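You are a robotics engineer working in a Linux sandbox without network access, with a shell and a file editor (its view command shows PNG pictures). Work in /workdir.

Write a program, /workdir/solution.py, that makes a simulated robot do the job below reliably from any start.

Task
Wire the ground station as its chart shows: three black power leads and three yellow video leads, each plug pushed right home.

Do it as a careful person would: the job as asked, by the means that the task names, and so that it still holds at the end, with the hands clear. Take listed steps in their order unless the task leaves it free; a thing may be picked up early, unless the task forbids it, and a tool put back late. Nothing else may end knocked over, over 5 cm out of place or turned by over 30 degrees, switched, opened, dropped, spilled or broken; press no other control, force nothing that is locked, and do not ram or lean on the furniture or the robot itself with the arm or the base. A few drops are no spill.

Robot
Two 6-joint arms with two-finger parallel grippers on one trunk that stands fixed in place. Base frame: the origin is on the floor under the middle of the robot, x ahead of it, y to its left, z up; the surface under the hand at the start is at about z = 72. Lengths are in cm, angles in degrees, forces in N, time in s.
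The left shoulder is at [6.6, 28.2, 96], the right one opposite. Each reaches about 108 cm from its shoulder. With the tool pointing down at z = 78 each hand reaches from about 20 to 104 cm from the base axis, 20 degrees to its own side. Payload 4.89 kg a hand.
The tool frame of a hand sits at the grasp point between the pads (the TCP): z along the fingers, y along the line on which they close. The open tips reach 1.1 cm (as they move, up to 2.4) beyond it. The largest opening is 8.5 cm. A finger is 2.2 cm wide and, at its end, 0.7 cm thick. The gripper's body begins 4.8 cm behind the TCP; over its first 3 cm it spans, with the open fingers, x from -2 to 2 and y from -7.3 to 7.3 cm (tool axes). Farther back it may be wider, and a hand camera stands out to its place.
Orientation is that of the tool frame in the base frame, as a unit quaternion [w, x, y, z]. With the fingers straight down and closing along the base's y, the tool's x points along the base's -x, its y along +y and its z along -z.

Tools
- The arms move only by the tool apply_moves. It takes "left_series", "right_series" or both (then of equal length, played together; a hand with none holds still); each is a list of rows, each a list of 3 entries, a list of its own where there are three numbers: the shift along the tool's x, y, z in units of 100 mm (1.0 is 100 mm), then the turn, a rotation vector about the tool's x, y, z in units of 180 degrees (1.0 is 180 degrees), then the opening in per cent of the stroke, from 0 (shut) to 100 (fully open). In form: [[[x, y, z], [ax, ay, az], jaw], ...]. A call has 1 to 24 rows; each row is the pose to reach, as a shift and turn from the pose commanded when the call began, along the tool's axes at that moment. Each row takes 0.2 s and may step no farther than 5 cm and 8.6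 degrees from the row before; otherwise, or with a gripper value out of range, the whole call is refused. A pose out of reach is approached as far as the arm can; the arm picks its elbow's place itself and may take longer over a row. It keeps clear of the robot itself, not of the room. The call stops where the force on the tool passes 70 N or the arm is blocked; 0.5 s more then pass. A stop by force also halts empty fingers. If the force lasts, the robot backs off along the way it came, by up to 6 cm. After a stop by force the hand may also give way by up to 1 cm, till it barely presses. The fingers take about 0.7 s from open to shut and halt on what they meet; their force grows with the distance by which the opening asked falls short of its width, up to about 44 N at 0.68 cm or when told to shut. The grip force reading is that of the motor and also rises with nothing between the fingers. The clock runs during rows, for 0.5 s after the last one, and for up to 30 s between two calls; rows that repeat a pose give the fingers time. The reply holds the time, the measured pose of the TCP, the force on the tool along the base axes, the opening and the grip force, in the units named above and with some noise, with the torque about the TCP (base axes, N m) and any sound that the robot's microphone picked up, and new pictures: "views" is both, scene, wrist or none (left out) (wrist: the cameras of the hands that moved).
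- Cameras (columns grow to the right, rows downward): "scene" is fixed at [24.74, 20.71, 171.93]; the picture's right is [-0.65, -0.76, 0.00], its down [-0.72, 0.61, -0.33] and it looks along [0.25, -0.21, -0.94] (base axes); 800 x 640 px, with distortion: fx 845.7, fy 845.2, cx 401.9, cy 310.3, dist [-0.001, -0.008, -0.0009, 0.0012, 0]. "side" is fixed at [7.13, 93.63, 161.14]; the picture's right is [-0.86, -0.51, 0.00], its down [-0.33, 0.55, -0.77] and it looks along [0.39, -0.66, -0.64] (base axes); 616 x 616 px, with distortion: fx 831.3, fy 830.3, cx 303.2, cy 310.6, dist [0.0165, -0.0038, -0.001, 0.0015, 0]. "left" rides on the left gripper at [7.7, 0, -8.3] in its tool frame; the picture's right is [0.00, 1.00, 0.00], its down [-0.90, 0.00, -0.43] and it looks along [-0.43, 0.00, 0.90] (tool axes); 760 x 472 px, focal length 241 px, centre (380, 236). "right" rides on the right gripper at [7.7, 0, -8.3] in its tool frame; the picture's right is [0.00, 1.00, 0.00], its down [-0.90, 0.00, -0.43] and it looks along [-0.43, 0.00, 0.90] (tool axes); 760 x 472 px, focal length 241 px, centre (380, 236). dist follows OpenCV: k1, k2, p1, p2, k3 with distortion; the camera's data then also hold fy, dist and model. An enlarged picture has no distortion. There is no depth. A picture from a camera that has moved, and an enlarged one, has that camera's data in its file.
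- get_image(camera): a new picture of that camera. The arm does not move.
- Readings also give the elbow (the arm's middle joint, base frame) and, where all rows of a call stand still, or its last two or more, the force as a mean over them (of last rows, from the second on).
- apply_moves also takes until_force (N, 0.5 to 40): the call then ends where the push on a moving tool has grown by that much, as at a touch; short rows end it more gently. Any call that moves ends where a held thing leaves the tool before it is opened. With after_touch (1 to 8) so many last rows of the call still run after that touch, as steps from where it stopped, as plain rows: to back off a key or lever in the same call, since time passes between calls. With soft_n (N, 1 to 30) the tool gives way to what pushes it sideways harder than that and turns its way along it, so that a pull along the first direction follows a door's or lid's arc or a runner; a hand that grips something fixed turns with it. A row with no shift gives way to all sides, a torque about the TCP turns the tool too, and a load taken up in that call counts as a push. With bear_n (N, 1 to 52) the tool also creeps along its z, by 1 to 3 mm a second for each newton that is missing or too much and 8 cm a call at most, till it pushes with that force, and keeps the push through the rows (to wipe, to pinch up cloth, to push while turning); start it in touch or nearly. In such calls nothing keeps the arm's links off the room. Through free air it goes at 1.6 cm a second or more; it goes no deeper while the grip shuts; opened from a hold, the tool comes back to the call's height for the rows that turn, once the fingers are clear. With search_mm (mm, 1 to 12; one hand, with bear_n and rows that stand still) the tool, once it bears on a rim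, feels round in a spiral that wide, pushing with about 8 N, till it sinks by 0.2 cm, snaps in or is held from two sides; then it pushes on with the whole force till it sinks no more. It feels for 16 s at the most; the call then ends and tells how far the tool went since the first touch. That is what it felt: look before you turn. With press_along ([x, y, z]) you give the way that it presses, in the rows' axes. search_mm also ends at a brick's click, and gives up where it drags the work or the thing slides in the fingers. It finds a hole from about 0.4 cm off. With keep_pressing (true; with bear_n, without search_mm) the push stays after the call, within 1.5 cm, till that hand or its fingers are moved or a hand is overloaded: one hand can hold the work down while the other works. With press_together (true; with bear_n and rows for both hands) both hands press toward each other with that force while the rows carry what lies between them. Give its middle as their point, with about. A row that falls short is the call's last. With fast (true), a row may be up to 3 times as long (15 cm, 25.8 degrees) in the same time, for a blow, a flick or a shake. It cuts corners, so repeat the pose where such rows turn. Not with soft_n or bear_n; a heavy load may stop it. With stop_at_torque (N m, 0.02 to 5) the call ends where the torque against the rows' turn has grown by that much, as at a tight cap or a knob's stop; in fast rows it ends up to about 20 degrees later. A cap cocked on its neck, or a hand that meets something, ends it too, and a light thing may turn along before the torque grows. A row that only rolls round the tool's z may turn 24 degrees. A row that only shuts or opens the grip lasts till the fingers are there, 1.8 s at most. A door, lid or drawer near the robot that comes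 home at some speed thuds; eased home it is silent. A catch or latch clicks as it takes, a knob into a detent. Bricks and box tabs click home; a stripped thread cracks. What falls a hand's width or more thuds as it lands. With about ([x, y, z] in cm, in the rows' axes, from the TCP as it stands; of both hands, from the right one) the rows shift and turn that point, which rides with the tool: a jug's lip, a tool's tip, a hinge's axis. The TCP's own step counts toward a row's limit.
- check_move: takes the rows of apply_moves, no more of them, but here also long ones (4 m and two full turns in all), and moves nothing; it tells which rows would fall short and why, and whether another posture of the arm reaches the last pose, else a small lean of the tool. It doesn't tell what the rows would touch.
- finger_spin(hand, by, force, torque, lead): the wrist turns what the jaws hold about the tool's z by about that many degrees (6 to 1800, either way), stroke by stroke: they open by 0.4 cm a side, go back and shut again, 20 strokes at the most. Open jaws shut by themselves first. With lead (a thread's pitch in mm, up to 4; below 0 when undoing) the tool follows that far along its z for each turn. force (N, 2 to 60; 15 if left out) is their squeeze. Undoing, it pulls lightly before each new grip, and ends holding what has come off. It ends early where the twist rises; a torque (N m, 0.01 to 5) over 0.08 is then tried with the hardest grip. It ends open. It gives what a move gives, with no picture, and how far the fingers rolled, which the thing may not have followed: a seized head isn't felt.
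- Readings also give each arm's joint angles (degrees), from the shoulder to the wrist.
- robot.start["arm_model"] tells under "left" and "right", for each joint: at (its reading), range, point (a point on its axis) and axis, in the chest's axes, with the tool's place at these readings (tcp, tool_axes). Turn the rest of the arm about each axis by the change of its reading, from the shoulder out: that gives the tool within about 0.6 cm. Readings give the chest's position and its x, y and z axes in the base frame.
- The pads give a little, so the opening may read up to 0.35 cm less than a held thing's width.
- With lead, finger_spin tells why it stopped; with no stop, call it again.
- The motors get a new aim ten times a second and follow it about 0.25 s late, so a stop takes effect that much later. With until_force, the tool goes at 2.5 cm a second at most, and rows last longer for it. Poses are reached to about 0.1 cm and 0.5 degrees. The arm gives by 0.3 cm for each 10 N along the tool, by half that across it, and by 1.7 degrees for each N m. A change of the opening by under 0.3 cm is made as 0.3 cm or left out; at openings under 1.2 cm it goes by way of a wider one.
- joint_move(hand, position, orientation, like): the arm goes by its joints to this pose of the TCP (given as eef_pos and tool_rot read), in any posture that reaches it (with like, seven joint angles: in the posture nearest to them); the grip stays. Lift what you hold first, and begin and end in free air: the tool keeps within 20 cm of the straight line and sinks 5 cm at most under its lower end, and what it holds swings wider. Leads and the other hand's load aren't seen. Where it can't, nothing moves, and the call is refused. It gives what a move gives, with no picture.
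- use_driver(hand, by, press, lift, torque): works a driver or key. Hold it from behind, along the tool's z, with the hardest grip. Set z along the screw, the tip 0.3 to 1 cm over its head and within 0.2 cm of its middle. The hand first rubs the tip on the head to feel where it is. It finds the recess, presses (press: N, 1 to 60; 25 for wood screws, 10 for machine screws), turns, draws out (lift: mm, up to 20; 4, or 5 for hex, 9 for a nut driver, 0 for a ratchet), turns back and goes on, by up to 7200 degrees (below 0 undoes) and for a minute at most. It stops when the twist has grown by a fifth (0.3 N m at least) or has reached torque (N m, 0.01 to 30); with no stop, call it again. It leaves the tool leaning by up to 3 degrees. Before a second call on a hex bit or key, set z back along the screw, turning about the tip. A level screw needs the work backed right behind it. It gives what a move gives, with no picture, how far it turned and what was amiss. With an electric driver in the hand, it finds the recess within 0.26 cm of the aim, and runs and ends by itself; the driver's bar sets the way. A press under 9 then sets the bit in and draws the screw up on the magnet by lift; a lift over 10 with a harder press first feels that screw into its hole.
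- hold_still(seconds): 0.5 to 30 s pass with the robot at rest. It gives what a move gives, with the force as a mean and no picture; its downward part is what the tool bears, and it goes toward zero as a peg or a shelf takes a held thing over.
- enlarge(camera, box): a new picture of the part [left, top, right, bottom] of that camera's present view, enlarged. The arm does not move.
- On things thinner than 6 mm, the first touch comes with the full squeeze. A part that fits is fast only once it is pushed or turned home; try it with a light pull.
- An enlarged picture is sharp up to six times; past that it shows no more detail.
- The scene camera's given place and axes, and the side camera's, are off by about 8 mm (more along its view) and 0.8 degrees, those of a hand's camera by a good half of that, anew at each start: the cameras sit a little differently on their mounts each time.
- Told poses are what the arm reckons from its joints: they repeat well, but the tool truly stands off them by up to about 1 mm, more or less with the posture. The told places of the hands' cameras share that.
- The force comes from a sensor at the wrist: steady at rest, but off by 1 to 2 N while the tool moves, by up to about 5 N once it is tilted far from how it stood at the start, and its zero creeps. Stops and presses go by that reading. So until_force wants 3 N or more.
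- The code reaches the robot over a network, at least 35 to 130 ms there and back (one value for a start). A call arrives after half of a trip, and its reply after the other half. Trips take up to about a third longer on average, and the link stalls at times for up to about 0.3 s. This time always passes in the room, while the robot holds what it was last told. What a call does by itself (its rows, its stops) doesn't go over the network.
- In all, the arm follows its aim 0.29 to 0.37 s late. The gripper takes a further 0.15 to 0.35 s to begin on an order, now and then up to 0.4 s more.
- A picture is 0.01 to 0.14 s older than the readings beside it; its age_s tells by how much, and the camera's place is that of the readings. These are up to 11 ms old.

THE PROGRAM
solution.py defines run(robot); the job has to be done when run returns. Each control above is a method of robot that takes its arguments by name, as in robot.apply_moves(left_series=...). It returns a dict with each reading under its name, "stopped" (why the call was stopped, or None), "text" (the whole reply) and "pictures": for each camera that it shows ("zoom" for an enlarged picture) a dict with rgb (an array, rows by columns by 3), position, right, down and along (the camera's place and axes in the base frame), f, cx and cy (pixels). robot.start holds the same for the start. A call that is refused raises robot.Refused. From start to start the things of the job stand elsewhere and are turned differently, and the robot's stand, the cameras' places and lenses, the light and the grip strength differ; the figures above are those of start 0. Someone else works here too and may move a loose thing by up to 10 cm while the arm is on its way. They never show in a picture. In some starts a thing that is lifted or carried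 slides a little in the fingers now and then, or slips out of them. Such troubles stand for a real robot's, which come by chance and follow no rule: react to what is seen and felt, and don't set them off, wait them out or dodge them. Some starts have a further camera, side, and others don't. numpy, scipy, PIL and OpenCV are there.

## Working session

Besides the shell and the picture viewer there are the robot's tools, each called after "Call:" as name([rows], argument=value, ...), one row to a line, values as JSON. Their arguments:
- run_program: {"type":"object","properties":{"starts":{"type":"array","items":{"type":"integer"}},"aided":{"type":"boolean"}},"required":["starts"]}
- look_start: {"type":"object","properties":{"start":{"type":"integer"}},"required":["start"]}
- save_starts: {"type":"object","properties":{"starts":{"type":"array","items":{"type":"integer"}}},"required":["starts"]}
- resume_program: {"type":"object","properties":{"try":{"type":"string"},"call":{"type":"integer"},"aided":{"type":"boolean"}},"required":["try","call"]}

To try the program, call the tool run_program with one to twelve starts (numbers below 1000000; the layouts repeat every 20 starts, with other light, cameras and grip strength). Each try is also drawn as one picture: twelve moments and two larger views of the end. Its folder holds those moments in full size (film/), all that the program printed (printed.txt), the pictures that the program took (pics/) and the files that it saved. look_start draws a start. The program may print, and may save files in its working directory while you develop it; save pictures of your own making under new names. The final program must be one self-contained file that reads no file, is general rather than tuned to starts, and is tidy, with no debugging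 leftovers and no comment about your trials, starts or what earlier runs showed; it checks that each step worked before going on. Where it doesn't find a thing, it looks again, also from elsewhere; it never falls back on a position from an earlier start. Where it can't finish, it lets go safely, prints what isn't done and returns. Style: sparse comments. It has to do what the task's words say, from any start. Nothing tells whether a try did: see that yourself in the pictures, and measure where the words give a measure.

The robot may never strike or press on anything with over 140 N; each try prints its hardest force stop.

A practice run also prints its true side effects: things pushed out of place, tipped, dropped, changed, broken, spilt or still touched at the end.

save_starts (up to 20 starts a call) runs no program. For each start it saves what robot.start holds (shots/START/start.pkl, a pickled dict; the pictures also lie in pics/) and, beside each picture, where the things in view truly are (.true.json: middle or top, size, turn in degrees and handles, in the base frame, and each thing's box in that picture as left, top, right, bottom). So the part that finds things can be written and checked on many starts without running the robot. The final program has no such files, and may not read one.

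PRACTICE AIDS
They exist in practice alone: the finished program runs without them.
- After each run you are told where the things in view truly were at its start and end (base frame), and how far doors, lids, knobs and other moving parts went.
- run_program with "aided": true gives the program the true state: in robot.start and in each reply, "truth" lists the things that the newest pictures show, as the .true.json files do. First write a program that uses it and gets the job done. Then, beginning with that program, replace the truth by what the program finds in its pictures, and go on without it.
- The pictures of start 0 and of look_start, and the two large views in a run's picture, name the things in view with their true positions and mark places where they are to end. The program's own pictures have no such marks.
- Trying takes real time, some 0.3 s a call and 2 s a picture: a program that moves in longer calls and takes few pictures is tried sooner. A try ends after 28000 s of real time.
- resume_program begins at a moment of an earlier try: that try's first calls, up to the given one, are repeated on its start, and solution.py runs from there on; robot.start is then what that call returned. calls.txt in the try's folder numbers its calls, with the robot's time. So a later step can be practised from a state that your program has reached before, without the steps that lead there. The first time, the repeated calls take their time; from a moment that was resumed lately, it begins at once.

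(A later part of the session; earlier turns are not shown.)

```bash
cd /workdir; cat dev/parts/c_board.py dev/parts/c_plug.py
```

```text
def guess_board(views):
    """Rough frame of the board, from the colours of its boxes."""
    cell = 0.5
    xs, ys = np.arange(15, 115, cell), np.arange(-70, 70, cell)
    points = Frame([0, 0, TABLE_Z + PANEL_HEIGHT], 0).grid(xs, ys)
    maps = dict.fromkeys(BOXES, 0)
    for view in views:
        image, seen = view.warp(points)
        for colour, amount in hues(image).items():
            maps[colour] = maps[colour] + amount * seen / len(views)
    span = np.arange(-30, 30.1, cell)
    best = (-np.inf, None)
    for yaw in range(-45, 46, 3):
        local = Frame([0, 0, 0], -yaw).grid(span, span)
        score = 0
        for colour, (x0, x1, y0, y1) in BOXES.items():
            outside = np.maximum(np.maximum(x0 - local[..., 0], local[..., 0] - x1),
                                 np.maximum(y0 - local[..., 1], local[..., 1] - y1))
            box, rim = outside < 0, (outside > 1) & (outside < 4)
            kernel = (box / box.sum() - rim / rim.sum()).astype(np.float32)
            match = cv2.filter2D(maps[colour].astype(np.float32), -1, kernel, borderType=cv2.BORDER_CONSTANT)
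            score = score + np.sqrt(np.maximum(match, 0)) / len(BOXES)
        if score.max() > best[0]:
            i, j = peak(score)
            best = (score.max(), Frame([xs[0] + i * cell, ys[0] + j * cell, TABLE_Z + PANEL_HEIGHT], yaw))
    return best


def ring_map(view, frame, x, y, reach, cell):
    """How much of the pattern round each place near (x, y) is a ring of a socket's size."""
    pad = int(np.ceil(1.15 / cell))
    n = int(np.ceil(reach / cell))
    span = np.arange(-n - pad, n + pad + 1) * cell
    image, seen = view.warp(frame.grid(x + span, y + span))
    image = blur(np.log(image + 25), 0.06 / cell)
    gx, gy = (g / cell for g in np.gradient(image, axis=(0, 1)))
    energy = (gx * gx + gy * gy).mean(-1)
    dx, dy = np.mgrid[-pad:pad + 1, -pad:pad + 1] * cell
    radius = np.maximum(np.hypot(dx, dy), cell)
    round_part = total = 0
    for r in np.arange(0.62, 0.96, 0.08):
        ring = np.exp(-0.5 * ((radius - r) / 0.05) ** 2)
        ring /= ring.sum()
        outward = cv2.filter2D(gx, -1, ring * dx / radius) + cv2.filter2D(gy, -1, ring * dy / radius)
        round_part = round_part + (outward ** 2).mean(-1)
        total = total + cv2.filter2D(energy, -1, ring) + 0.01
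    whole = ndimage.minimum_filter(seen, 2 * pad - 1)
    return (round_part / total * whole)[pad:-pad, pad:-pad]


def find_socket(view, frame, name, reach=0.5):
    """Centre of a socket near its place in the frame, or None."""
    cell = 0.04
    x, y = SOCKETS[name]
    score = ring_map(view, frame, x, y, reach, cell)
    offset = (peak(score) - len(score) // 2) * cell
    if score.max() < 0.4 or np.abs(offset).max() > reach - cell:
        return None
    return frame.at(x + offset[0], y + offset[1])


def settle_board(view, frame, reach=2.5, swing=4):
    """Shifts and turns the frame to where the rings of all sockets agree."""
    cell = 0.1
    places = np.array(list(SOCKETS.values()))
    maps = [ndimage.maximum_filter(ring_map(view, frame, x, y, reach + 2, cell) ** 2, 3) for x, y in places]
    n, middle = int(reach / cell), len(maps[0]) // 2
    best = (-np.inf, None)
    for yaw in np.arange(-swing, swing + 0.1, 0.5):
        shifts = np.rint((places @ about_z(yaw)[:2, :2].T - places) / cell).astype(int) + middle
        score = blur(sum(m[i - n:i + n + 1, j - n:j + n + 1] for m, (i, j) in zip(maps, shifts)), 1)
        if score.max() > best[0]:
            best = (score.max(), Frame(frame.at(*(peak(score) - n) * cell), frame.yaw + yaw))
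    return best[1]


def sight_sockets(view, frame, reach=0.5):
    found = {name: find_socket(view, frame, name, reach) for name in SOCKETS}
    return {name: view.project(p) for name, p in found.items() if p is not None}


def calibrate(views, sightings, frame):
    """Fits the board's frame and the hand camera's true mount to the sighted sockets."""
    def errors(v):
        board = Frame(v[:3], v[3])
        out = []
        for view, seen in zip(views, sightings):
            view.set_mount(v[4:])
            for name, pixel in seen.items():
                out.append((view.project(board.at(*SOCKETS[name])) - pixel) * 241 / view.focal[0])
        return np.concatenate(out + [v[4:7] * 0.8, v[7:] * 50])

    start = np.concatenate([frame.origin, [frame.yaw], np.zeros(6)])
    fit = least_squares(errors, start, loss="soft_l1", f_scale=0.5, x_scale="jac")
    misfit = np.median(np.abs(errors(fit.x)[:-6]))
    return Frame(fit.x[:3], fit.x[3]), fit.x[4:], misfit




def outline_table():
    """A plug's outline: distance along it, radius, angle round it, end, and part."""
    rows = []
    for side, phi in enumerate((0.0, np.pi)):
        rows += [(s, PLUG_RADIUS, phi, 0, side) for s in np.linspace(-0.15, 0.25 - BODY, 7)]
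        rows += [(-BODY - s, 0.4 - 0.12 * s, phi, 0, 2 + side) for s in (0.6, 0.8, 1.0)]
    for sign in (1, -1):
        rows += [(0.0, PLUG_RADIUS, np.arccos(sign * w), 1, 4) for w in (0.52, 0.64, 0.76)]
        rows += [(0.04 - BODY, 0.58, np.arccos(sign * 0.84), -1, 5)]
    return np.array(rows).T


ALONG, RADIUS, ROUND, END, PART = outline_table()
PART_MEAN = np.stack([(PART == k) / np.sum(PART == k) for k in range(6)], 1)
# Weights of the two flanks, the two sides of the neck, the front rim, the rear rim and the pin.
WHOLE = np.array([0.17, 0.17, 0.11, 0.11, 0.22, 0.08, 0.14])
FRONT = np.array([0.1, 0.1, 0.0, 0.0, 0.8, 0.0, 0.0])
CORE = np.array([-0.45, -0.9, -1.3, -1.7, -2.2, -3.1])


def outline(shoulder, axis, eye):
    """Outline points and outward normals of plugs (n by 3) as seen from `eye`."""
    shoulder, axis = shoulder[:, None], axis[:, None]
    centre = shoulder + ALONG[:, None] * axis
    sight = unit(eye - centre)
    facing = np.sum(axis * sight, -1, keepdims=True)
    across = unit(np.cross(axis, sight))
    near, ahead = unit(sight - facing * axis), unit(axis - facing * sight)
    cos, sin = np.cos(ROUND)[:, None], (np.sin(ROUND) * END)[:, None]
    points = centre + RADIUS[:, None] * (cos * across - sin * np.sign(facing) * near)
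    normals = cos * across * np.where(END[:, None] == 0, 1, np.abs(facing) + 0.05) + sin * ahead
    ray = unit(points - eye)
    return points, unit(normals - ray * np.sum(normals * ray, -1, keepdims=True))


class Sight:
    """A view made ready for finding one kind of lead."""

    def __init__(self, view, kind, lying=False):
        self.view, self.glint = view, None
        image = blur(view.rgb.astype(np.float32), 0.6 + view.focal[0] / 1500)
        red, green, blue = np.moveaxis(image, -1, 0)
        top = image.max(-1)
        if kind == "video":
            yellow = np.minimum(red, 1.2 * green) - blue
            glare = np.clip((green - 236) / 15, 0, 1) * np.clip((np.minimum(red, green) - blue - 12) / 20, 0, 1)
            self.level = np.maximum(yellow, 140 * glare)
            self.tone = self.level / (top + 12) / 0.25
            self.fill = np.clip((self.tone - 0.6) * 1.6, 0, 1)
            self.strong = 2.0
        else:
            self.level = -top
            self.tone = -np.log(top + 8) / 0.5
            self.fill = np.clip((0.72 - top / np.percentile(top, 90)) * 5, 0, 1)
            self.strong = -np.log(0.25 * np.percentile(top, 90) + 8) / 0.5
            if lying:
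                # The shine on its pin tells a black plug from its shadow.
                shine = cv2.morphologyEx(view.rgb.max(-1), cv2.MORPH_TOPHAT, disc(view.focal[0] / 115))
                self.glint = cv2.dilate(blur(shine / 40.0, 0.7), disc(view.focal[0] / 140))

    def sample(self, layer, points):
        uv = self.view.project(points)
        values = ndimage.map_coordinates(layer, [uv[..., 1], uv[..., 0]], order=1, mode="nearest")
        return values, self.view.inside(uv)

    def contrast(self, points, normals, gap, core=-np.inf):
        """The step in tone across edges whose inner side is about as strong as `core`."""
        inner, seen = self.sample(self.tone, points - gap * normals)
        outer = self.sample(self.tone, points + gap * normals)[0]
        return np.tanh(inner - outer) * seen * np.clip(1.6 + 1.4 * (inner - core), 0, 1)

    def score(self, shoulder, axis, gap=0.13, weight=WHOLE):
        """How well plugs at these poses match the picture, 1 at best."""
        shoulder, axis = np.broadcast_arrays(np.atleast_2d(shoulder), np.atleast_2d(axis))
        line = shoulder[:, None] + CORE[:, None] * axis[:, None]
        fill, seen = self.sample(self.fill, line)
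        core = np.median(self.sample(self.tone, line)[0], -1, keepdims=True)
        parts = self.contrast(*outline(shoulder, axis, self.view.place), gap, np.minimum(core, self.strong)) @ PART_MEAN
        places = shoulder[:, None] + np.array([[0.45], [0.7]]) * axis[:, None]
        pin = np.tanh(core - self.sample(self.tone, places)[0])
        if self.glint is not None:
            pin = pin * np.tanh(self.sample(self.glint, places)[0]) ** 2
        parts = np.hstack([parts, pin.max(-1, keepdims=True)])
        return np.exp(np.log(0.1 + 0.9 * np.maximum(parts, 0)) @ weight) * (fill * seen).mean(-1)

    def edges(self, plug, reach):
        """The outline, the distance from each point to the picture's edge, and its trust."""
        points, normals = (a[0] for a in outline(plug.shoulder[None], plug.axis[None], self.view.place))
        steps = np.linspace(-1, 1, 41) * (reach + 0.04)
        line = points[:, None] + steps[:, None] * normals[:, None]
        drop, ratio = (-ndimage.gaussian_filter1d(self.sample(layer, line)[0], 1.5, order=1, mode="nearest")
                       for layer in (self.level, self.tone))
        best = np.argmax(ratio * np.exp(-0.5 * (steps / reach) ** 2), 1)
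        near = np.maximum(drop, 0) ** 4 * (np.abs(np.arange(41) - best[:, None]) <= 5) + 1e-12
        shift = near @ steps / near.sum(1)
        trust = np.maximum(self.contrast(points + shift[:, None] * normals, normals, 0.09), 0)
        return points, normals, shift, trust


class Plug:
    """The middle of the body's front face, and the way the pin points."""

    def __init__(self, shoulder, axis, score=0.0):
        self.shoulder, self.axis, self.score = np.array(shoulder, float), unit(axis), score
        self.middle = self.at(-BODY / 2)

    def at(self, along):
        return self.shoulder + along * self.axis

    def overlaps(self, other):
        along = np.linspace(-0.3, -BODY, 5)[:, None]
        return np.linalg.norm(self.at(along)[:, None] - other.at(along), axis=-1).min() < 0.75

    def carried(self, pose):
        return Plug(pose[0] + pose[1] @ self.shoulder, pose[1] @ self.axis, self.score)

    def within(self, pose):
        return Plug(pose[1].T @ (self.shoulder - pose[0]), pose[1].T @ self.axis, self.score)


def refine(plug, sights, shifts, swings, weight=WHOLE, reaches=(0.25, 0.18, 0.12, 0.08)):
    """Fits the outline to the pictures' edges, moving the plug only in the given ways."""
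    shifts, swings = (np.reshape(v, (-1, 3)) for v in (shifts, swings))
    for reach in reaches:
        rows, gaps, trusts = [], [], []
        for sight in sights:
            points, normals, shift, trust = sight.edges(plug, reach)
            lever = (points - plug.shoulder) @ plug.axis
            rows.append(np.hstack([normals @ shifts.T, normals @ swings.T * lever[:, None]]))
            gaps.append(shift)
            trusts.append(trust * (PART_MEAN @ weight[:-1] > 0))
        rows, gaps, trusts = np.vstack(rows), np.hstack(gaps), np.hstack(trusts)
        step = np.zeros(rows.shape[1])
        for spread in (1.0, 0.5, 0.25, 0.15):
            w = trusts / (1 + ((rows @ step - gaps) / (spread * reach)) ** 2)
            step = np.linalg.solve((rows.T * w) @ rows + 0.05 * np.eye(len(step)), (rows.T * w) @ gaps)
        plug = Plug(plug.shoulder + step[:len(shifts)] @ shifts, plug.axis + step[len(shifts):] @ swings)
    plug.score = float(np.mean([s.score(plug.shoulder, plug.axis, weight=weight)[0] for s in sights]))
    return plug


def best_matches(sights, middles, axes, count, apart):
    """The best separate plugs, out of all these body middles and directions."""
    scores = np.array([np.mean([s.score(middles + axis * BODY / 2, axis, 0.19) for s in sights], 0) for axis in axes])
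    best, found = scores.max(0), []
    while len(found) < count and best.size and best.max() > 0.3:
        i = np.argmax(best)
        axis = axes[np.argmax(scores[:, i])]
        found.append(Plug(middles[i] + axis * BODY / 2, axis))
        best[np.linalg.norm(middles - middles[i], axis=1) < apart] = 0
    return found


def hanging_plug(sights, middle, reach):
    """The plug that hangs near `middle`, seen from several sides."""
    span = np.arange(-reach, reach, 0.22)
    places = middle + np.stack(np.meshgrid(span, span, span[np.abs(span) < 4.8]), -1).reshape(-1, 3)
    for sight in sights:
        for probe in np.array([[0, 0], [1, 0], [-1, 0], [0, 1], [0, -1]]) @ sight.view.axes.T[:2]:
            fill, seen = sight.sample(sight.fill, places + 0.3 * probe)
            places = places[fill * seen > 0.2]
    rating = 0
    for sight in sights:
        bars = []
        for angle in range(0, 180, 30):
            across, along = (sight.view.axes @ about_z(angle)).T[:2]
            bars.append(sum(sight.contrast(places + step * along + side * PLUG_RADIUS, side, 0.27)
                            for side in (across, -across) for step in (-0.6, 0, 0.6)))
        rating = rating + np.max(bars, 0)
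    places = places[np.argsort(-rating)[:1200]]
    best = None
    for rings in (((0, 1), (11, 6)), ((24, 10), (40, 14), (58, 18))):
        axes = [about_z(360 * i / n) @ turn([np.radians(tilt), 0, 0]) @ -UP for tilt, n in rings for i in range(n)]
        for rough in best_matches(sights, places, axes, 6, 0.5):
            plug = refine(rough, sights, np.eye(3), np.eye(3)[:2])
            if best is None or plug.score > best.score:
                best = plug
        if best is not None and best.score > 0.85:
            break
    return best


def lying_plugs(sight, places):
    """Plugs that lie level, within a regular grid of places."""
    cell = np.linalg.norm(places[1, 0] - places[0, 0])
    fill, seen = sight.sample(sight.fill, places)
    tone = sight.sample(sight.tone, places)[0].astype(np.float32)
    thick = cv2.erode(tone, disc(0.33 / cell))
    wide = cv2.morphologyEx(tone, cv2.MORPH_OPEN, disc(1.6 / cell))
    ray = (places - sight.view.place) @ sight.view.axes
    clear_of_fingers = ray[..., 1] < 0.06 * ray[..., 2]
    rating = (thick - wide) * (seen & clear_of_fingers & (fill > 0.2))
    order = np.argsort(-rating, axis=None)[:1500]
    places = places.reshape(-1, 3)[order[rating.ravel()[order] > 0.3]]
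    axes = [about_z(a)[:, 0] for a in range(0, 360, 12)]
    found = [refine(p, [sight], np.eye(3)[:2], np.cross(UP, p.axis), reaches=(0.18, 0.12, 0.1))
             for p in best_matches([sight], places, axes, 20, 0.65)]
    plugs = []
    for plug in sorted(found, key=lambda p: -p.score):
        if plug.score > 0.45 and not any(plug.overlaps(p) for p in plugs):
            plugs.append(plug)
    return plugs


def crowding(plug, sights):
    """How much of the room that the fingers need beside a lying plug is taken."""
    cell = 0.1
    along, across = np.mgrid[-30:31, -40:41] * cell
    places = plug.middle - 0.3 * UP + along[..., None] * plug.axis + across[..., None] * np.cross(UP, plug.axis)
    taken = 0
    for sight in sights:
        tone = sight.sample(sight.tone, places)[0].astype(np.float32)
        thin = cv2.morphologyEx(tone, cv2.MORPH_TOPHAT, disc(1.3 / cell))
        taken = np.maximum(taken, np.clip(thin * 1.5 - 1, 0, 1))
    return taken[(np.abs(along) < 1.3) & (np.abs(across) > 0.9) & (np.abs(across) < 2.2)].mean()


def standing_gap(view, socket):
    """How far a plug stands short of home, by the lit rim of its body; None if there is no plug."""
    toward = unit((view.place - socket) * [1, 1, 0])
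    rim = np.array([about_z(a) @ toward for a in range(-40, 41, 5)]) * (PLUG_RADIUS - 0.04)
    gaps = np.arange(-0.5, 0.9, 0.02)
    image, _ = view.warp(socket + (BODY + gaps)[:, None, None] * UP + rim)
    light = blur(np.log(image.mean(-1) + 12), 1.5)
    step = np.median(light[8:] - light[:-8], 1)
    return gaps[4 + np.argmax(step)] if step.max() > 0.1 else None


def disc(radius):
    n = int(radius)
    return (np.hypot(*np.mgrid[-n:n + 1, -n:n + 1]) <= radius).astype(np.uint8)
```

```bash
cd /workdir; cat dev/parts/d_arms.py dev/parts/z_rec.py
```

```text
class Arms:
    """Moves the hands by poses in the base frame."""

    def __init__(self, robot):
        self.robot = robot
        self.reply = robot.start
        self.opening = {h: min(STROKE, self.width(h)) for h in HANDS}
        self.mount = {h: np.zeros(6) for h in HANDS}
        self.sounds = Counter()

    def call(self, control, **arguments):
        try:
            self.reply = getattr(self.robot, control)(**arguments)
        except self.robot.Refused as refusal:
            raise Trouble(refusal) from refusal
        self.sounds.update(s for s in ("snap", "pop") if s in str(self.reply.get("heard")))

    def pose(self, hand):
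        w, x, y, z = self.reply[hand + "_tool_rot"]
        return np.array(self.reply[hand + "_eef_pos"], float), Rotation.from_quat([x, y, z, w]).as_matrix()

    def width(self, hand):
        return self.reply[hand + "_gripper_width"]

    def row(self, hand, base, pose):
        shift = base[1].T @ (pose[0] - base[0]) / 10
        spin = Rotation.from_matrix(base[1].T @ pose[1]).as_rotvec() / np.pi
        return [shift.tolist(), spin.tolist(), float(np.clip(self.opening[hand] / STROKE * 100, 0, 100))]

    def play(self, tracks, **options):
        """Runs the hands through equally long lists of poses; False if that was stopped."""
        base = {h: self.pose(h) for h in tracks}
        length = len(next(iter(tracks.values())))
        for first in range(0, length, ROWS):
            part = {h: track[first:first + ROWS] for h, track in tracks.items()}
            series = {h + "_series": [self.row(h, base[h], pose) for pose in part[h]] for h in part}
            self.call("apply_moves", **series, **options)
            if self.reply["stopped"]:
                return False
            base = {h: part[h][-1] for h in part}
        return True

    def plan(self, goals, speed, gently=False):
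        curves = {h: Curve([self.pose(h)] + list(poses)) for h, poses in goals.items()}
        for count in range(ROWS if gently else 1, 400):
            s = np.arange(count + 1) / count
            s = s - (1.0 if gently else 0.6) * np.sin(2 * np.pi * s) / (2 * np.pi)
            tracks = {h: [curve.at(t) for t in s] for h, curve in curves.items()}
            if all(small_steps(track, speed * 0.2) for track in tracks.values()):
                break
        return {h: track[1:] for h, track in tracks.items()}

    def move(self, goals, speed=22.0, gently=False):
        """Takes each hand through its list of poses, all in step; gently, so that nothing swings."""
        if not self.play(self.plan(goals, speed, gently)):
            raise Trouble(self.reply["stopped"])
        for hand, poses in goals.items():
            if np.linalg.norm(self.pose(hand)[0] - poses[-1][0]) > 1.5:
                raise Trouble(f"the {hand} hand fell short of its goal")

    def go(self, hand, *poses, speed=22.0, gently=False):
        self.move({hand: poses}, speed, gently)

    def feel(self, hand, pose, force):
        """A slow move that ends at a touch; True if the way was free."""
        return self.play(self.plan({hand: [pose]}, 3.0), until_force=force)

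    def push_down(self, hand, force, search):
        """Feels round for a hole and pushes into it; True if something snapped in."""
        pose, before = self.pose(hand), self.sounds["snap"]
        self.play({hand: [pose] * 3}, bear_n=force, search_mm=search, press_along=(pose[1].T @ -UP).tolist())
        return self.sounds["snap"] > before

    def grip(self, hand, opening):
        self.opening[hand] = opening
        self.play({hand: [self.pose(hand)]})

    def wait(self, seconds):
        self.call("hold_still", seconds=seconds)

    def look(self, camera):
        return View(self.robot.get_image(camera=camera)["pictures"][camera], self.mount.get(camera))

    def zoom(self, hand, point, factor):
        """An enlarged picture of the hand's camera round a point."""
        place, axes = self.pose(hand)
        q = (axes.T @ (point - place) - CAMERA_PLACE) @ CAMERA_AXES
        half = CAMERA_SIZE / 2 / factor
        middle = np.clip(CAMERA_SIZE / 2 + CAMERA_FOCAL * q[:2] / max(q[2], 1), half, CAMERA_SIZE - half)
        box = [int(round(v)) for v in (*(middle - half), *(middle + half))]
        return View(self.robot.enlarge(camera=hand, box=box)["pictures"]["zoom"], self.mount[hand])


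class Curve:
    """Poses joined by straight lines; the yaw never passes through a half turn."""

    def __init__(self, poses):
        self.places = [np.asarray(p, float) for p, _ in poses]
        self.yaws = [yaw_of(axes) for _, axes in poses]
        self.tilts = [about_z(-yaw) @ axes for yaw, (_, axes) in zip(self.yaws, poses)]
        self.spins = [Rotation.from_matrix(a.T @ b).as_rotvec() for a, b in zip(self.tilts, self.tilts[1:])]

    def at(self, t):
        t = np.clip(t, 0, 1) * len(self.spins)
        i = min(int(t), len(self.spins) - 1)
        t -= i
        yaw = self.yaws[i] + t * (self.yaws[i + 1] - self.yaws[i])
        return (self.places[i] + t * (self.places[i + 1] - self.places[i]),
                about_z(yaw) @ self.tilts[i] @ turn(self.spins[i] * t))


def small_steps(track, longest):
    least_trace = 1 + 2 * np.cos(np.radians(8.2))
    return all(np.linalg.norm(b[0] - a[0]) <= longest and np.sum(a[1] * b[1]) >= least_trace
               for a, b in zip(track, track[1:]))




import pickle as _pk, time as _time, sys as _sys
_REC=[None]; _T0=_time.time()
def _fmt(v):
    if isinstance(v,np.ndarray): return '['+' '.join('%.2f'%x for x in v.ravel())+']'
    if isinstance(v,(float,np.floating)): return '%.2f'%v
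    if isinstance(v,(list,tuple)): return '('+', '.join(_fmt(x) for x in v)+')'
    return str(v)
def dev(*a):
    r=_REC[0]; r.log.write('%4d t=%5.0f r=%4.0f '%(r.n,r.t,_time.time()-_T0)+' '.join(_fmt(v) for v in a)+'\n'); r.log.flush()
def note(name,**kw): _REC[0].note(name,**kw)
class Rec:
    def __init__(s, robot):
        _REC[0]=s; s.r=robot; s.start=robot.start; s.Refused=robot.Refused; s.n=0; s.t=0; s.tag=''; s.f=open('rec.pkl','wb'); s.log=open('log.txt','w'); s.put('start',{},robot.start)
    def put(s,name,kw,r):
        d={k:v for k,v in r.items() if k!='pictures'}
        d['pictures']={c:{**p,'rgb':cv2.imencode('.jpg',np.asarray(p['rgb']),[cv2.IMWRITE_JPEG_QUALITY,97,cv2.IMWRITE_JPEG_SAMPLING_FACTOR,cv2.IMWRITE_JPEG_SAMPLING_FACTOR_444])[1]} for c,p in r.get('pictures',{}).items()}
        _pk.dump((s.n,s.tag,name,kw,d),s.f); s.f.flush()
    def note(s,name,**kw): _pk.dump((s.n,s.tag,'note:'+name,kw,{'pictures':{}}),s.f); s.f.flush()
    def __getattr__(s,name):
        fn=getattr(s.r,name)
        def call(**kw):
            f=_sys._getframe(1); tag=''
            while f and not tag:
                if type(f.f_locals.get('self')).__name__=='Job': tag=f.f_code.co_name
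                f=f.f_back
            s.tag=tag
            r=fn(**kw); s.n+=1; s.t=r.get('t',s.t); s.put(name,kw,r)
            extra=[l for l in r['text'].split('\n') if not l.startswith(('left_','right_','chest','t:','left joints','right joints')) and l.strip()]
            if extra and name not in('get_image','enlarge'): dev('   [%s]'%tag,' | '.join(e.replace('; the commanded pose is now the measured one','')[:110] for e in extra))
            return r
        return call
```

```bash
cd /workdir; cat dev/parts/e_job.py
```

```text
LEAN = 30.0
# Plugs in the tool frame: as picked off the table, and as taken for pushing in, clear of the fingertips.
PICKED = Plug([BODY / 2, 0.0, FINGER_TIP - 0.3], [1.0, 0.0, 0.0])
GRASP = Plug([0.75, 0.0, 3.18], [np.sin(np.radians(LEAN)), 0.0, np.cos(np.radians(LEAN))])
SPOT = (-15.0, 0.0, 2.5)
DROP = 33.0
PUSH = 36
HOME_GAP = 0.09


class Job:
    def __init__(self, robot):
        self.arms = Arms(robot)
        self.board = None
        self.boards = {}
        self.held = dict.fromkeys(HANDS)
        self.seated = set()
        self.missed = []

    def axes(self, hand, out, lean=LEAN, axis=-UP):
        """Tool axes with the camera turned `out` degrees to the hand's own side."""
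        return tool_axes(self.board.yaw - SIDE[hand] * out, lean, axis)

    def holding(self, hand, shoulder, out, plug=GRASP, axis=-UP, back=0.0):
        """The pose that puts a plug in the hand at `shoulder`, pointing along `axis`."""
        axes = self.axes(hand, out, np.degrees(np.arctan2(plug.axis[0], plug.axis[2])), axis)
        return shoulder - axes @ (plug.shoulder + [0, 0, back]), axes

    def raised(self, hand, height):
        place, axes = self.arms.pose(hand)
        return place + UP * max(0.0, self.board.origin[2] + height - place[2]), axes

    def socket(self, hand, lead):
        return self.boards[hand].at(*SOCKETS[getattr(lead, hand)])

    def holds(self, hand):
        return self.arms.opening[hand] == 0 and self.arms.width(hand) > 0.2

    def park(self, *hands):
        goals = {}
        for hand in hands:
            home = self.board.at(-18, SIDE[hand] * 45, 30), self.axes(hand, 0, 0)
            if np.linalg.norm(self.arms.pose(hand)[0] - home[0]) > 2:
                goals[hand] = [self.raised(hand, 18), home]
        if goals:
            self.arms.move(goals)

    def release(self, hand, opening):
        self.held[hand] = None
        self.arms.grip(hand, opening)
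        place, axes = self.arms.pose(hand)
        self.arms.go(hand, (place - 5.5 * axes[:, 2], axes))

    def find_board(self):
        pictures = self.arms.robot.start["pictures"]
        score, self.board = guess_board([View(pictures[c]) for c in ("scene",) + HANDS])
        if score < 0.5:
            self.park(*HANDS)
            score, self.board = guess_board([self.arms.look(c) for c in ("scene",) + HANDS])
        self.park(*HANDS)
        for hand in HANDS:
            self.survey(hand)

    def survey(self, hand):
        """Measures the board and the camera's mount, in this hand's own reckoning."""
        views, sightings = [], []
        for _ in range(3):
            for out, lean, distance in ((0, 0, 16), (70, 10, 16), (45, 35, 16), (0, 35, 9), (-45, 35, 16), (-70, 10, 16)):
                axes = self.axes(hand, out, lean)
                self.arms.go(hand, (self.board.at(1, SIDE[hand] * 2) - axes @ [5.2, 0, distance], axes))
                view = self.arms.look(hand)
                seen = sight_sockets(view, settle_board(view, self.board))
                if len(seen) >= 4:
                    views.append(view)
                    sightings.append(seen)
            if len(views) >= 4:
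                board, mount, misfit = calibrate(views, sightings, self.board)
                dev('survey', hand, [len(s) for s in sightings], board.origin, board.yaw, misfit)  #DEV
                if misfit < 0.4:
                    self.board = self.boards[hand] = board
                    self.arms.mount[hand] = mount
                    note('cal', mount=self.arms.mount, boards={h: (b.origin, b.yaw) for h, b in self.boards.items()})  #DEV
                    return self.park(hand)
            self.board = guess_board(views + [self.arms.look("scene")])[1]
        raise Trouble("the sockets were not found")

    def failures(self, plug):
        return sum(np.linalg.norm(plug.middle - p) < 1.2 for p in self.missed)

    def plugs_on_table(self, hand, kind, view, xs, ys):
        """Lying plugs, each with how good it is to pick, the best first."""
        board = self.boards[hand]
        sights = {k: Sight(view, k) for k in PIN}
        rated = []
        for plug in lying_plugs(sights[kind], board.grid(xs, ys, PLUG_RADIUS - PANEL_HEIGHT)):
            x, forward = board.local(plug.middle)[0], abs(plug.axis @ board.axes[:, 0])
            cramped = np.clip(x + 1.2 * forward + 2.1 * np.sqrt(1 - forward ** 2) - BOARD_FRONT + 0.3, 0, 1)
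            merit = 2.5 * min(plug.score, 0.8) - 1 - 1.5 * crowding(plug, sights.values())
            rated.append((merit - cramped - 0.25 * self.failures(plug), plug))
        rated.sort(key=lambda r: -r[0])
        dev('table', [(round(m, 2), round(p.score, 2), board.local(p.middle)[:2]) for m, p in rated[:4]])  #DEV
        return rated

    def choose_plug(self, kind):
        hand = "left" if kind == "video" else "right"
        self.park(OTHER[hand])
        self.arms.opening[hand] = 5.0
        rated = []
        for y, factor in ((-5, 2.0), (12, 1.7), (-22, 1.5), (30, 1.3)):
            y *= SIDE[hand]
            self.arms.go(hand, self.raised(hand, 18), (self.board.at(-8, y, 22), self.axes(hand, 0, -10)))
            view = self.arms.zoom(hand, self.board.at(-16, y, -PANEL_HEIGHT), factor)
            rated += self.plugs_on_table(hand, kind, view, np.arange(-29, BOARD_FRONT, 0.2), y + np.arange(-30, 30, 0.2))
            if rated and max(r[0] for r in rated) > 0.6:
                break
        if not rated:
            raise Trouble(f"no {kind} plug is in view")
        return max(rated, key=lambda r: r[0])[1]

    def over(self, plug, height):
        axes = tool_axes(np.degrees(np.arctan2(-plug.axis[1], -plug.axis[0])), 0)
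        return plug.middle + UP * (PICKED.middle[2] + height), axes

    def look_closer(self, kind, plug):
        """The hand that can best reach a lying plug, over it, and the plug as seen from there."""
        for _ in range(2):
            hand = "right" if plug.axis[1] < 0 else "left"
            self.park(OTHER[hand])
            self.arms.opening[hand] = 5.0
            self.arms.go(hand, self.raised(hand, 18), self.over(plug, 12))
            x, y, _ = self.boards[hand].local(plug.middle)
            span = np.arange(-5, 5, 0.15)
            rated = self.plugs_on_table(hand, kind, self.arms.zoom(hand, plug.middle, 3), x + span, y + span)
            for _, seen in rated:
                if np.linalg.norm(seen.middle - plug.middle) < 1.3 and seen.axis @ plug.axis > 0.9:
                    return hand, seen
            self.missed.append(plug.middle)
            if not rated or rated[0][0] < 0.3:
                break
            plug = rated[0][1]
        raise Trouble("the plug is not where it was seen")

    def pick(self, kind):
        """Takes a lead by one plug, just as that lies."""
        arms = self.arms
        hand, plug = self.look_closer(kind, self.choose_plug(kind))
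        leeway = min(0.5 * self.failures(plug), 2.0)
        self.missed.append(plug.middle)
        arms.opening[hand] = 2.3 + leeway
        arms.go(hand, self.over(plug, 5))
        arms.go(hand, self.over(plug, 2), speed=12)
        arms.feel(hand, self.over(plug, 0), 6)
        if arms.pose(hand)[0][2] > self.over(plug, 0.25)[0][2]:
            raise Trouble("something lies under the fingers")
        arms.grip(hand, 0)
        dev('picked', hand, self.board.local(plug.middle), arms.width(hand))  #DEV
        if not 0.9 < arms.width(hand) < 1.45 + leeway:
            self.release(hand, 2.6 + leeway)
            raise Trouble("the fingers did not close on one plug")
        self.missed = []

    def dangling(self, hand, out=60, rise=0.0):
        """The pose at which the lead's other plug hangs at the hand-over spot.

        The held plug is kept near level, since a sharp bend leaves a kink in the cord.
        """
        plug, lean = (PICKED, 0) if self.held[hand] is None else (GRASP, LEAN - 65)
        axes = self.axes(hand, out, lean)
        cord = axes @ plug.at(-BODY - RELIEF) - 3 * self.axes(hand, out, 0)[:, 0]
        return self.board.at(*SPOT) + UP * (DROP + rise) - cord, axes

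    def hand_over(self, holder, kind):
        """Lifts the lead clear and takes its free plug with the other hand."""
        arms, taker = self.arms, OTHER[holder]
        self.park(taker)
        arms.go(holder, self.raised(holder, 42), gently=True)
        arms.go(holder, self.dangling(holder), gently=True)
        arms.opening[taker] = 5.0
        arms.go(taker, *(self.holding(taker, self.board.at(*SPOT), 110, back=back) for back in (22, 12)))
        self.take(taker, kind)

    def side_by_side(self):
        self.arms.move({h: [self.raised(h, 14), self.holding(h, self.board.at(SPOT[0], SIDE[h] * 10, 18), 70)]
                        for h in HANDS}, 18)

    def retake(self, hand, kind):
        """Lets this hand's plug hang from the other hand, and takes it anew."""
        holder = OTHER[hand]
        self.side_by_side()
        self.arms.move({holder: [self.dangling(holder)],
                        hand: [self.holding(hand, self.board.at(SPOT[0], SIDE[hand], SPOT[2] + 3.5), 70)]}, 16)
        self.release(hand, 5.0)
        self.take(hand, kind)

    def watch(self, hand, kind, guess, reach):
        """Looks at the hanging plug from three sides, once it has come to rest."""
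        sights = []
        for out in (120, 90, 60):
            self.arms.go(hand, self.holding(hand, guess.shoulder, out, axis=guess.axis, back=reach + 2.5))
            if not sights:
                self.arms.wait(3.0)
            sights.append(Sight(self.arms.zoom(hand, guess.middle, 12 / reach), kind))
        if not self.holds(OTHER[hand]):
            raise Trouble("the lead slipped")
        plug = hanging_plug(sights, guess.middle, reach)
        if plug is not None: dev('hanging', hand, self.board.local(plug.shoulder), plug.axis, [s.score(plug.shoulder, plug.axis)[0] for s in sights])  #DEV
        if plug is not None: note('hanging', shoulder=plug.shoulder, axis=plug.axis, middle=guess.middle, reach=reach, kind=kind)  #DEV
        return sights, plug

    def present(self, holder, plug, rise):
        """Raises a crooked plug and turns its pin away from the free hand; gives its new pose."""
        away = -self.axes(OTHER[holder], 60, 0)[:, 0]
        wanted = np.degrees(np.arctan2(np.cross(plug.axis, away)[2], plug.axis @ away))
        out = np.clip(60 - SIDE[holder] * wanted, -10, 140)
        self.arms.go(holder, self.dangling(holder, out, rise), gently=True)
        axis = about_z(SIDE[holder] * (60 - out)) @ plug.axis
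        return Plug(self.board.at(*SPOT) + UP * (rise + 4) + 4 * axis, axis)

    def take(self, hand, kind):
        """Takes the hanging plug so that it can be pushed in."""
        guess, reach, presented = Plug(self.board.at(*SPOT), -UP), 5.5, False
        for attempt in range(5):
            sights, plug = self.watch(hand, kind, guess, reach)
            if plug is None or plug.score < 0.45:
                if reach > 6 and not presented:
                    guess, presented = self.present(OTHER[hand], Plug(guess.shoulder, -UP), 6), True
                reach = 7.5
                continue
            toward = plug.axis @ self.axes(hand, 60, 0)[:, 0]
            if not presented and (angle_between(plug.axis, -UP) > 26 or toward > 0.24):
                guess, presented = self.present(OTHER[hand], plug, 8), True
                continue
            steady = min(s.score(plug.shoulder, plug.axis)[0] for s in sights) > 0.5
            if (steady or attempt) and self.close_on(hand, kind, plug, sights):
                return
        self.stretch_out(OTHER[hand])
        raise Trouble("the hanging plug could not be taken")

    def close_on(self, hand, kind, plug, sights):
        arms = self.arms
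        arms.go(hand, *(self.holding(hand, plug.shoulder, 60, axis=plug.axis, back=b) for b in (4, 0)), speed=12)
        near = Sight(arms.zoom(hand, plug.middle, 4), kind)
        plug = refine(plug, sights + [near], np.eye(3), np.eye(3)[:2])
        now = refine(plug, [near], near.view.axes.T[:2], [], reaches=(0.4, 0.25, 0.12))
        dev('close', plug.within(arms.pose(hand)).shoulder - GRASP.shoulder, near.score(plug.shoulder, plug.axis), now.shoulder - plug.shoulder, now.score)  #DEV
        if now.score > 0.25 and np.linalg.norm(now.shoulder - plug.shoulder) < 0.3:
            arms.go(hand, self.holding(hand, plug.shoulder, 60, axis=plug.axis))
            arms.grip(hand, 0)
            if abs(arms.width(hand) - 2 * PLUG_RADIUS) < 0.2:
                self.held[hand] = GRASP
                if self.check_grasp(hand, kind, arms.zoom(hand, plug.middle, 4)):
                    return True
        self.release(hand, 5.0)
        return False

    def check_grasp(self, hand, kind, view):
        """Follows a plug that has slid in the fingers; False if it can no longer be pushed home."""
        pose = self.arms.pose(hand)
        plug, sight = self.held[hand].carried(pose), Sight(view, kind)
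        slides = np.arange(-1.0, 1.5, 0.05)
        scores = sight.score(plug.shoulder + slides[:, None] * plug.axis, plug.axis, 0.1, FRONT)
        plug = refine(Plug(plug.at(slides[np.argmax(scores)]), plug.axis), [sight],
                      [plug.axis, pose[1][:, 1]], [], FRONT, (0.12, 0.08))
        dev('grasp', hand, plug.within(pose).shoulder - GRASP.shoulder, plug.score, self.arms.width(hand))  #DEV
        if plug.score > 0.55:
            self.held[hand] = plug.within(pose)
        return -0.35 < (self.held[hand].shoulder - GRASP.shoulder) @ GRASP.axis < 1.0

    def aside(self, hand, lead):
        """Where a hand waits with its plug while the other one works at its socket."""
        offset = self.board.axes @ [lead.trail, SIDE[hand] * 19, 13]
        return self.holding(hand, self.socket(OTHER[hand], lead) + offset, 50)

    def seat(self, hand, lead):
        """Pushes the held plug home, lets go of it and parks the hand."""
        arms, name, socket = self.arms, getattr(lead, hand), self.socket(hand, lead)

        def above(height, x=0.0, y=0.0):
            shoulder = socket + self.board.axes @ [x, y, PIN[lead.kind] + height]
            return self.holding(hand, shoulder, 12, self.held[hand])

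        arms.go(hand, above(9, lead.trail), above(6.5, lead.trail), above(6.5, -1), speed=16)
        for attempt, search in enumerate((5, 8, 10, 12)):
            arms.go(hand, above(4, -1), above(1.2), speed=12)
            view = arms.zoom(hand, socket + UP * 2, 3.2)
            if not self.check_grasp(hand, lead.kind, view):
                break
            seen = find_socket(view, self.boards[hand], name)
            dev('socket', name, None if seen is None else seen - socket)  #DEV
            if seen is not None and np.linalg.norm(seen - socket) < 0.35:
                socket = seen
            if seen is None or attempt:
                # The pin sweeps cords off the socket, keeping clear of the aerials behind it.
                limit = 0.4 if SOCKETS[name][0] > 5 else 2.0
                spiral = [above(0.08, min(a / 7 * np.cos(a), limit), a / 7 * np.sin(a)) for a in np.arange(0, 14, 0.6)]
                arms.go(hand, above(0.3), speed=8)
                arms.play({hand: spiral}, until_force=8)
                arms.go(hand, self.raised(hand, 6), above(1.2), speed=8)
            arms.go(hand, above(0.15), speed=10)
            snapped = arms.push_down(hand, PUSH, search)
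            dev('pushed', self.held[hand].carried(arms.pose(hand)).shoulder - socket, snapped)  #DEV
            if snapped:
                self.release(hand, 2.8)
                gap = standing_gap(arms.zoom(hand, socket + UP * 2, 3), socket)
                dev('gap', name, gap)  #DEV
                if gap is None or gap < HOME_GAP:
                    self.seated.add(name)
                    return self.park(hand)
                self.draw_out(hand, socket + UP * gap)
            else:
                arms.go(hand, self.raised(hand, 6.5), speed=6)
        self.held[hand] = None
        raise Trouble(f"the plug did not go into {name}")

    def draw_out(self, hand, shoulder):
        arms = self.arms
        arms.go(hand, *(self.holding(hand, shoulder, 12, back=b) for b in (3, 0)), speed=10)
        arms.grip(hand, 0)
        pops = arms.sounds["pop"]
        arms.go(hand, self.holding(hand, shoulder + UP * 3, 12), speed=4)
        arms.sounds["pop"] = pops
        if not self.holds(hand):
            raise Trouble("the plug could not be drawn out")
        self.held[hand] = GRASP

    def face(self, hand, socket):
        """Brings the open hand to where it sees a socket and can take its plug."""
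        self.arms.opening[hand] = 2.8
        self.arms.go(hand, self.raised(hand, 18), self.holding(hand, socket + UP * 10, 12, back=8))
        self.arms.go(hand, self.holding(hand, socket, 12, back=5.5), speed=14)

    def unplug(self, hand, lead):
        socket = self.socket(hand, lead)
        self.face(hand, socket)
        self.draw_out(hand, socket)
        self.seated.discard(getattr(lead, hand))
        self.arms.go(hand, self.raised(hand, 14), speed=14)

    def recheck(self):
        """Looks at every seated plug, and pushes in again those that have come loose."""
        for lead in WIRING:
            for hand in HANDS:
                name, socket = getattr(lead, hand), self.socket(hand, lead)
                if name in self.seated:
                    self.face(hand, socket)
                    gap = standing_gap(self.arms.zoom(hand, socket + UP * 2, 3), socket)
                    dev('recheck', name, gap)  #DEV
                    if gap is None or abs(gap) > 2 * HOME_GAP:
                        self.seated.discard(name)
                        if gap is not None and gap > 0:
                            self.draw_out(hand, socket + UP * gap)
                            self.seat(hand, lead)
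                    self.park(hand)

    def stretch_out(self, hand):
        """Lays a hanging lead along the table, its plugs apart."""
        self.park(OTHER[hand])
        way = ((-6, 36), (-6, 26), (18, 1.5 - PANEL_HEIGHT))
        self.arms.go(hand, *(self.holding(hand, self.board.at(SPOT[0], SIDE[hand] * y, z), 70) for y, z in way), speed=16)
        self.release(hand, 4.0)

    def lay_down(self):
        """Puts whatever the hands hold on the table in front of the board."""
        holders = [h for h in HANDS if self.holds(h)]
        self.park(*(h for h in HANDS if h not in holders))
        if len(holders) == 2:
            self.side_by_side()
        goals = {}
        for hand in holders:
            y = np.clip(self.board.local(self.arms.pose(hand)[0])[1], -18, 18)
            goals[hand] = [self.raised(hand, 14)] + [
                self.holding(hand, self.board.at(-12, y, z), 70) for z in (10, 1.5 - PANEL_HEIGHT)]
        if goals:
            self.arms.move(goals, 14)
        for hand in holders:
            self.release(hand, 4.0)
        self.park(*HANDS)

    def advance(self, lead):
        """Does the next step for one lead, from whatever state it is in."""
        for hand in HANDS:
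            if not self.holds(hand) or abs(self.arms.width(hand) - 2 * PLUG_RADIUS) > 0.25:
                self.held[hand] = None
        holders = [h for h in HANDS if self.holds(h)]
        loose = [h for h in HANDS if getattr(lead, h) not in self.seated]
        poor = [h for h in loose if self.held[h] is None]
        if len(loose) == 1:
            hand, other = loose[0], OTHER[loose[0]]
            if not poor:
                self.park(other)
                return self.seat(hand, lead)
            if hand in holders:
                self.arms.go(hand, self.raised(hand, 12), self.aside(hand, lead), speed=14)
            else:
                self.park(hand)
            self.unplug(other, lead)
        elif not holders:
            self.pick(lead.kind)
        elif len(holders) == 1:
            self.hand_over(holders[0], lead.kind)
        elif poor:
            self.retake(poor[0], lead.kind)
        else:
            first, second = lead.first, OTHER[lead.first]
            start = self.socket(first, lead) + self.board.axes @ [lead.trail, 0, 13]
            self.side_by_side()
            self.arms.move({first: [self.holding(first, start, 12)], second: [self.aside(second, lead)]}, 16)
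            self.seat(first, lead)

    def wired(self, lead):
        return lead.left in self.seated and lead.right in self.seated

    def attempt(self, step, *arguments):
        try:
            step(*arguments)
            return True
        except Trouble as trouble:
            dev('TROUBLE', step.__name__, trouble)  #DEV
            print(f"{step.__name__}: {trouble}")
            self.arms.wait(1.0)
            return False

    def wire(self, lead):
        dev('LEAD', *lead[:3])  #DEV
        troubles = 0
        while not self.wired(lead) and troubles < 12:
            troubles += not self.attempt(self.advance, lead)
        self.attempt(self.lay_down) or self.attempt(self.lay_down)
        self.arms.look("scene")  #DEV

    def wire_all(self):
        for _ in range(2):
            for lead in WIRING:
                if not self.wired(lead):
                    self.wire(lead)
            if self.arms.sounds.pop("pop", 0):
                self.attempt(self.recheck)
                self.attempt(self.lay_down)


def run(robot):
    robot = Rec(robot)  #DEV
    job = Job(robot)
    if job.attempt(job.find_board) or job.attempt(job.find_board):
        job.wire_all()
    for lead in WIRING:
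        if not job.wired(lead):
            print(f"Not done: the {lead.kind} lead from {lead.left} to {lead.right}.")
```

View /workdir/start0/pics/000_scene.png

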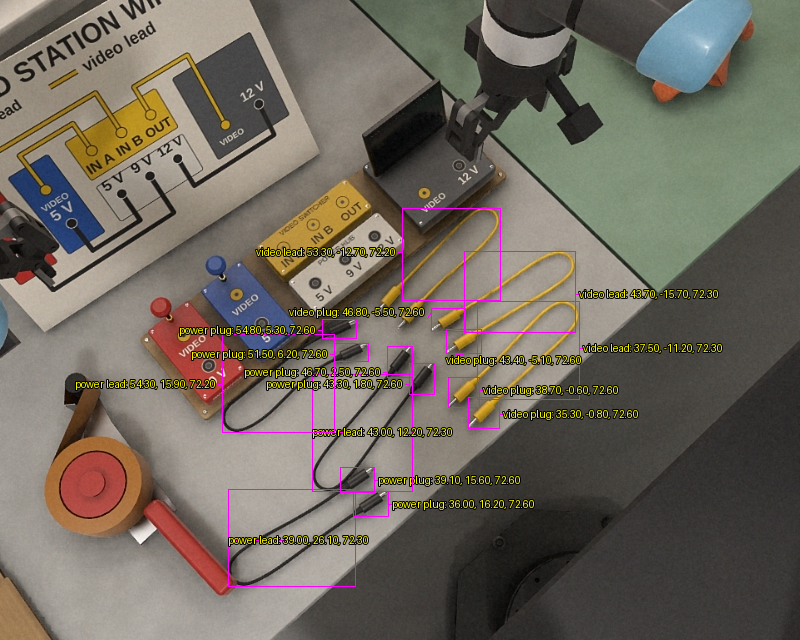

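```bash
cd /workdir; cat dev/lg.sh dev/sh.py dev/res.py dev/tr.py dev/fin.py dev/common.py; ls runs; cat start0/pics/000_scene.json | head -50
```

```text
#!/bin/bash
# lg.sh RUN from to : condensed log
awk -v a=${2:-0} -v b=${3:-99999} '$1>=a && $1<=b' /workdir/runs/$1*/log.txt | grep -v 'tool went since' | sed 's/ r= *[0-9]*//; s/t= */t=/' | cut -c1-${4:-150}
import sys; sys.path.insert(0,'dev')
from common import *
run=sys.argv[1]; cols=int(sys.argv[2]); W=int(sys.argv[3]); sel=sys.argv[4:]
R=records(run); ims=[];names=[]
for n,tag,name,kw,r in R:
    for c,p in r['pictures'].items():
        ok=False
        for s in sel:
            if s[0].isdigit():
                a,_,b=s.partition('-'); ok|=int(a)<=n<=int(b or a)
            else: ok|= s==tag or s==tag+':'+c
        if ok: ims.append(dec(p)['rgb']); names.append(f'{n} {tag} {c}')
print(names); tile(ims,cols,W,names=names)
import sys; sys.path.insert(0,'dev')
from common import *
import os
run,snip=sys.argv[1:3]
os.system('dev/build.sh')
cal=[r[3] for r in records(run) if r[2]=='note:cal'][-1]
s=open('solution.py').read()
s+=f'''

def run(robot):
    robot=Rec(robot); job=Job(robot); arms=job.arms
    arms.mount={{h:np.array(v) for h,v in { {h:v.tolist() for h,v in cal['mount'].items()} }.items()}}
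    job.boards={{h:Frame(*v) for h,v in { {h:(v[0].tolist(),v[1]) for h,v in cal['boards'].items()} }.items()}}
    job.board=job.boards['right']
    note('cal', mount=arms.mount, boards={{h: (b.origin, b.yaw) for h, b in job.boards.items()}})
    for h in HANDS:
        if arms.width(h)<1.5: arms.opening[h]=0
    def truth(cam='scene'):
        r=robot.get_image(camera=cam); T=r['truth']; T=T['things'] if isinstance(T,dict) else T
        dev('truth',[(t['name'][0],job.board.local(np.array(t['centre'])),t['tilt']) for t in T if 'plug' in t['name'] and t['centre'][2]>73.5])
    def experiment():
'''+''.join('        '+l for l in open(snip))+'''
    try: experiment()
    except Trouble as t: dev('TROUBLE',t)
'''
open('solution.py','w').write(s)
import sys; sys.path.insert(0,'dev')
from common import *
exec(''.join(open('dev/parts/'+f).read() for f in('a_head.py','b_view.py')))
R=records(sys.argv[1]); cal=[r[3] for r in R if r[2]=='note:cal'][-1]; B=Frame(*cal['boards']['left']); a,b=int(sys.argv[2]),int(sys.argv[3])
for n,tag,name,kw,r in R:
    if a<=n<=b and r['pictures']:
        print(n,tag,[(t['name'][0],B.local(np.array(t['centre'])).round(1).tolist(),t.get('tilt')) for t in true_things(r) if 'plug' in t['name'] and t['centre'][2]>73.2 and not 76.5<t['centre'][2]<76.9])
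import sys; sys.path.insert(0,'dev')
from common import *
exec(''.join(open('dev/parts/'+f).read() for f in('a_head.py','b_view.py')))
ims=[];names=[]
for run in sys.argv[2:]:
    R=records(run); cal=[r[3] for r in R if r[2]=='note:cal'][0]; B=Frame(*cal['boards']['left'])
    S=[(n,r) for n,tag,name,kw,r in R if 'scene' in r['pictures'] and n>0 and tag in('','done')]
    for k in eval(sys.argv[1]):
        if k>=len(S): continue
        n,r=S[k]; v=View(dec(r['pictures']['scene']))
        ims.append(v.warp(B.grid(np.arange(18,-14,-.08),np.arange(32,-30,-.08),1))[0]); names.append(f'{run} {n}')
tile(ims,2,775,400,names=names)
import pickle, json, numpy as np, cv2
def load(s): return pickle.load(open(f'/workdir/shots/{s}/start.pkl','rb'))
def proj(p,P):
    P=np.asarray(P,float); d=P-np.asarray(p['position'])
    z=d@np.asarray(p['along']); x=(d@np.asarray(p['right']))/z; y=(d@np.asarray(p['down']))/z
    if p.get('dist') is not None:
        k1,k2,p1,p2,k3=p['dist']; r2=x*x+y*y; k=1+k1*r2+k2*r2*r2+k3*r2**3
        x,y=x*k+2*p1*x*y+p2*(r2+2*x*x), y*k+p1*(r2+2*y*y)+2*p2*x*y
    return np.stack([x*p['f']+p['cx'],y*p.get('fy',p['f'])+p['cy']],-1)
def ortho(p,x0,x1,y0,y1,z,res):
    xs=np.arange(x1,x0,-res); ys=np.arange(y1,y0,-res)
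    X,Y=np.meshgrid(xs,ys,indexing='ij')
    uv=proj(p,np.stack([X,Y,np.full_like(X,z)],-1)).astype(np.float32)
    return cv2.remap(p['rgb'],uv[...,0],uv[...,1],cv2.INTER_CUBIC)
def things(s):
    out=[]
    for c in ('scene','side','left','right'):
        try: t=json.load(open(f'/workdir/shots/{s}/pics/000_{c}.true.json'))['things']
        except FileNotFoundError: continue
        for a in t:
            if not any(b['name']==a['name'] and b['centre']==a['centre'] for b in out): out.append(a)
    return out
def loadpic(path):
    p=json.load(open(path[:-4]+'.json')); p['rgb']=cv2.imread(path)[:,:,::-1].copy()
    for k in('position','right','down','along'): p[k]=np.array(p[k])
    return p
def records(run):
    import glob
    f=open(glob.glob(f'/workdir/runs/{run}*/rec.pkl')[0],'rb'); out=[]
    while True:
        try: out.append(pickle.load(f))
        except (EOFError,pickle.UnpicklingError): break
    return out
def dec(p): return {**p,'rgb':cv2.imdecode(p['rgb'],1)}
def true_things(r):
    t=r.get('truth') or []
    return t['things'] if isinstance(t,dict) else t
def tile(ims,cols,W,H=None,names=None,out='/workdir/dev/m0.png'):
    H=H or int(W*0.63); o=[]
    for k,im in enumerate(ims):
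        im=np.clip(im,0,255).astype(np.uint8)
        if im.ndim==2: im=np.dstack([im]*3)
        s=min(W/im.shape[1],H/im.shape[0]); im=cv2.resize(im,None,fx=s,fy=s,interpolation=cv2.INTER_AREA)[:H,:W,::-1]
        c=np.zeros((H,W,3),np.uint8); c[:im.shape[0],:im.shape[1]]=im
        if names: cv2.putText(c,str(names[k]),(5,H-8),0,0.55,(255,0,255),2)
        o.append(c)
    while len(o)%cols: o.append(np.zeros_like(o[0]))
    cv2.imwrite(out,np.vstack([np.hstack(o[i:i+cols]) for i in range(0,len(o),cols)]))
def draw(view,plugs,outline,im=None,col=(255,0,255)):
    im=view.rgb.copy() if im is None else im
    for p in plugs:
        pts,_=outline(p.shoulder[None],p.axis[None],view.place)
        for q in view.project(pts[0]): cv2.circle(im,(int(round(q[0]*8)),int(round(q[1]*8))),int(8*max(1,view.focal[0]/500)),col,-1,cv2.LINE_AA,3)
        q=view.project(p.at(1.5)); cv2.putText(im,'%.2f'%p.score,(int(q[0]),int(q[1])),0,0.5,col,1)
    return im
002_start0
003_start0
004_start0
005_start7
006_start7
007_start7
008_start7
009_start4
009_start8
010_start0
010_start1
011_start1
012_start2
012_start3
012_start5
012_start6
{"position": [24.74, 20.71, 171.93], "right": [-0.6496, -0.7603, 0.0], "down": [-0.7175, 0.6129, -0.331], "along": [0.2517, -0.215, -0.9436], "f": 845.7, "cx": 401.9, "cy": 310.3, "fy": 845.2, "dist": [-0.001, -0.008, -0.0009, 0.0012, 0], "model": "radial", "age_s": 0.095}
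```

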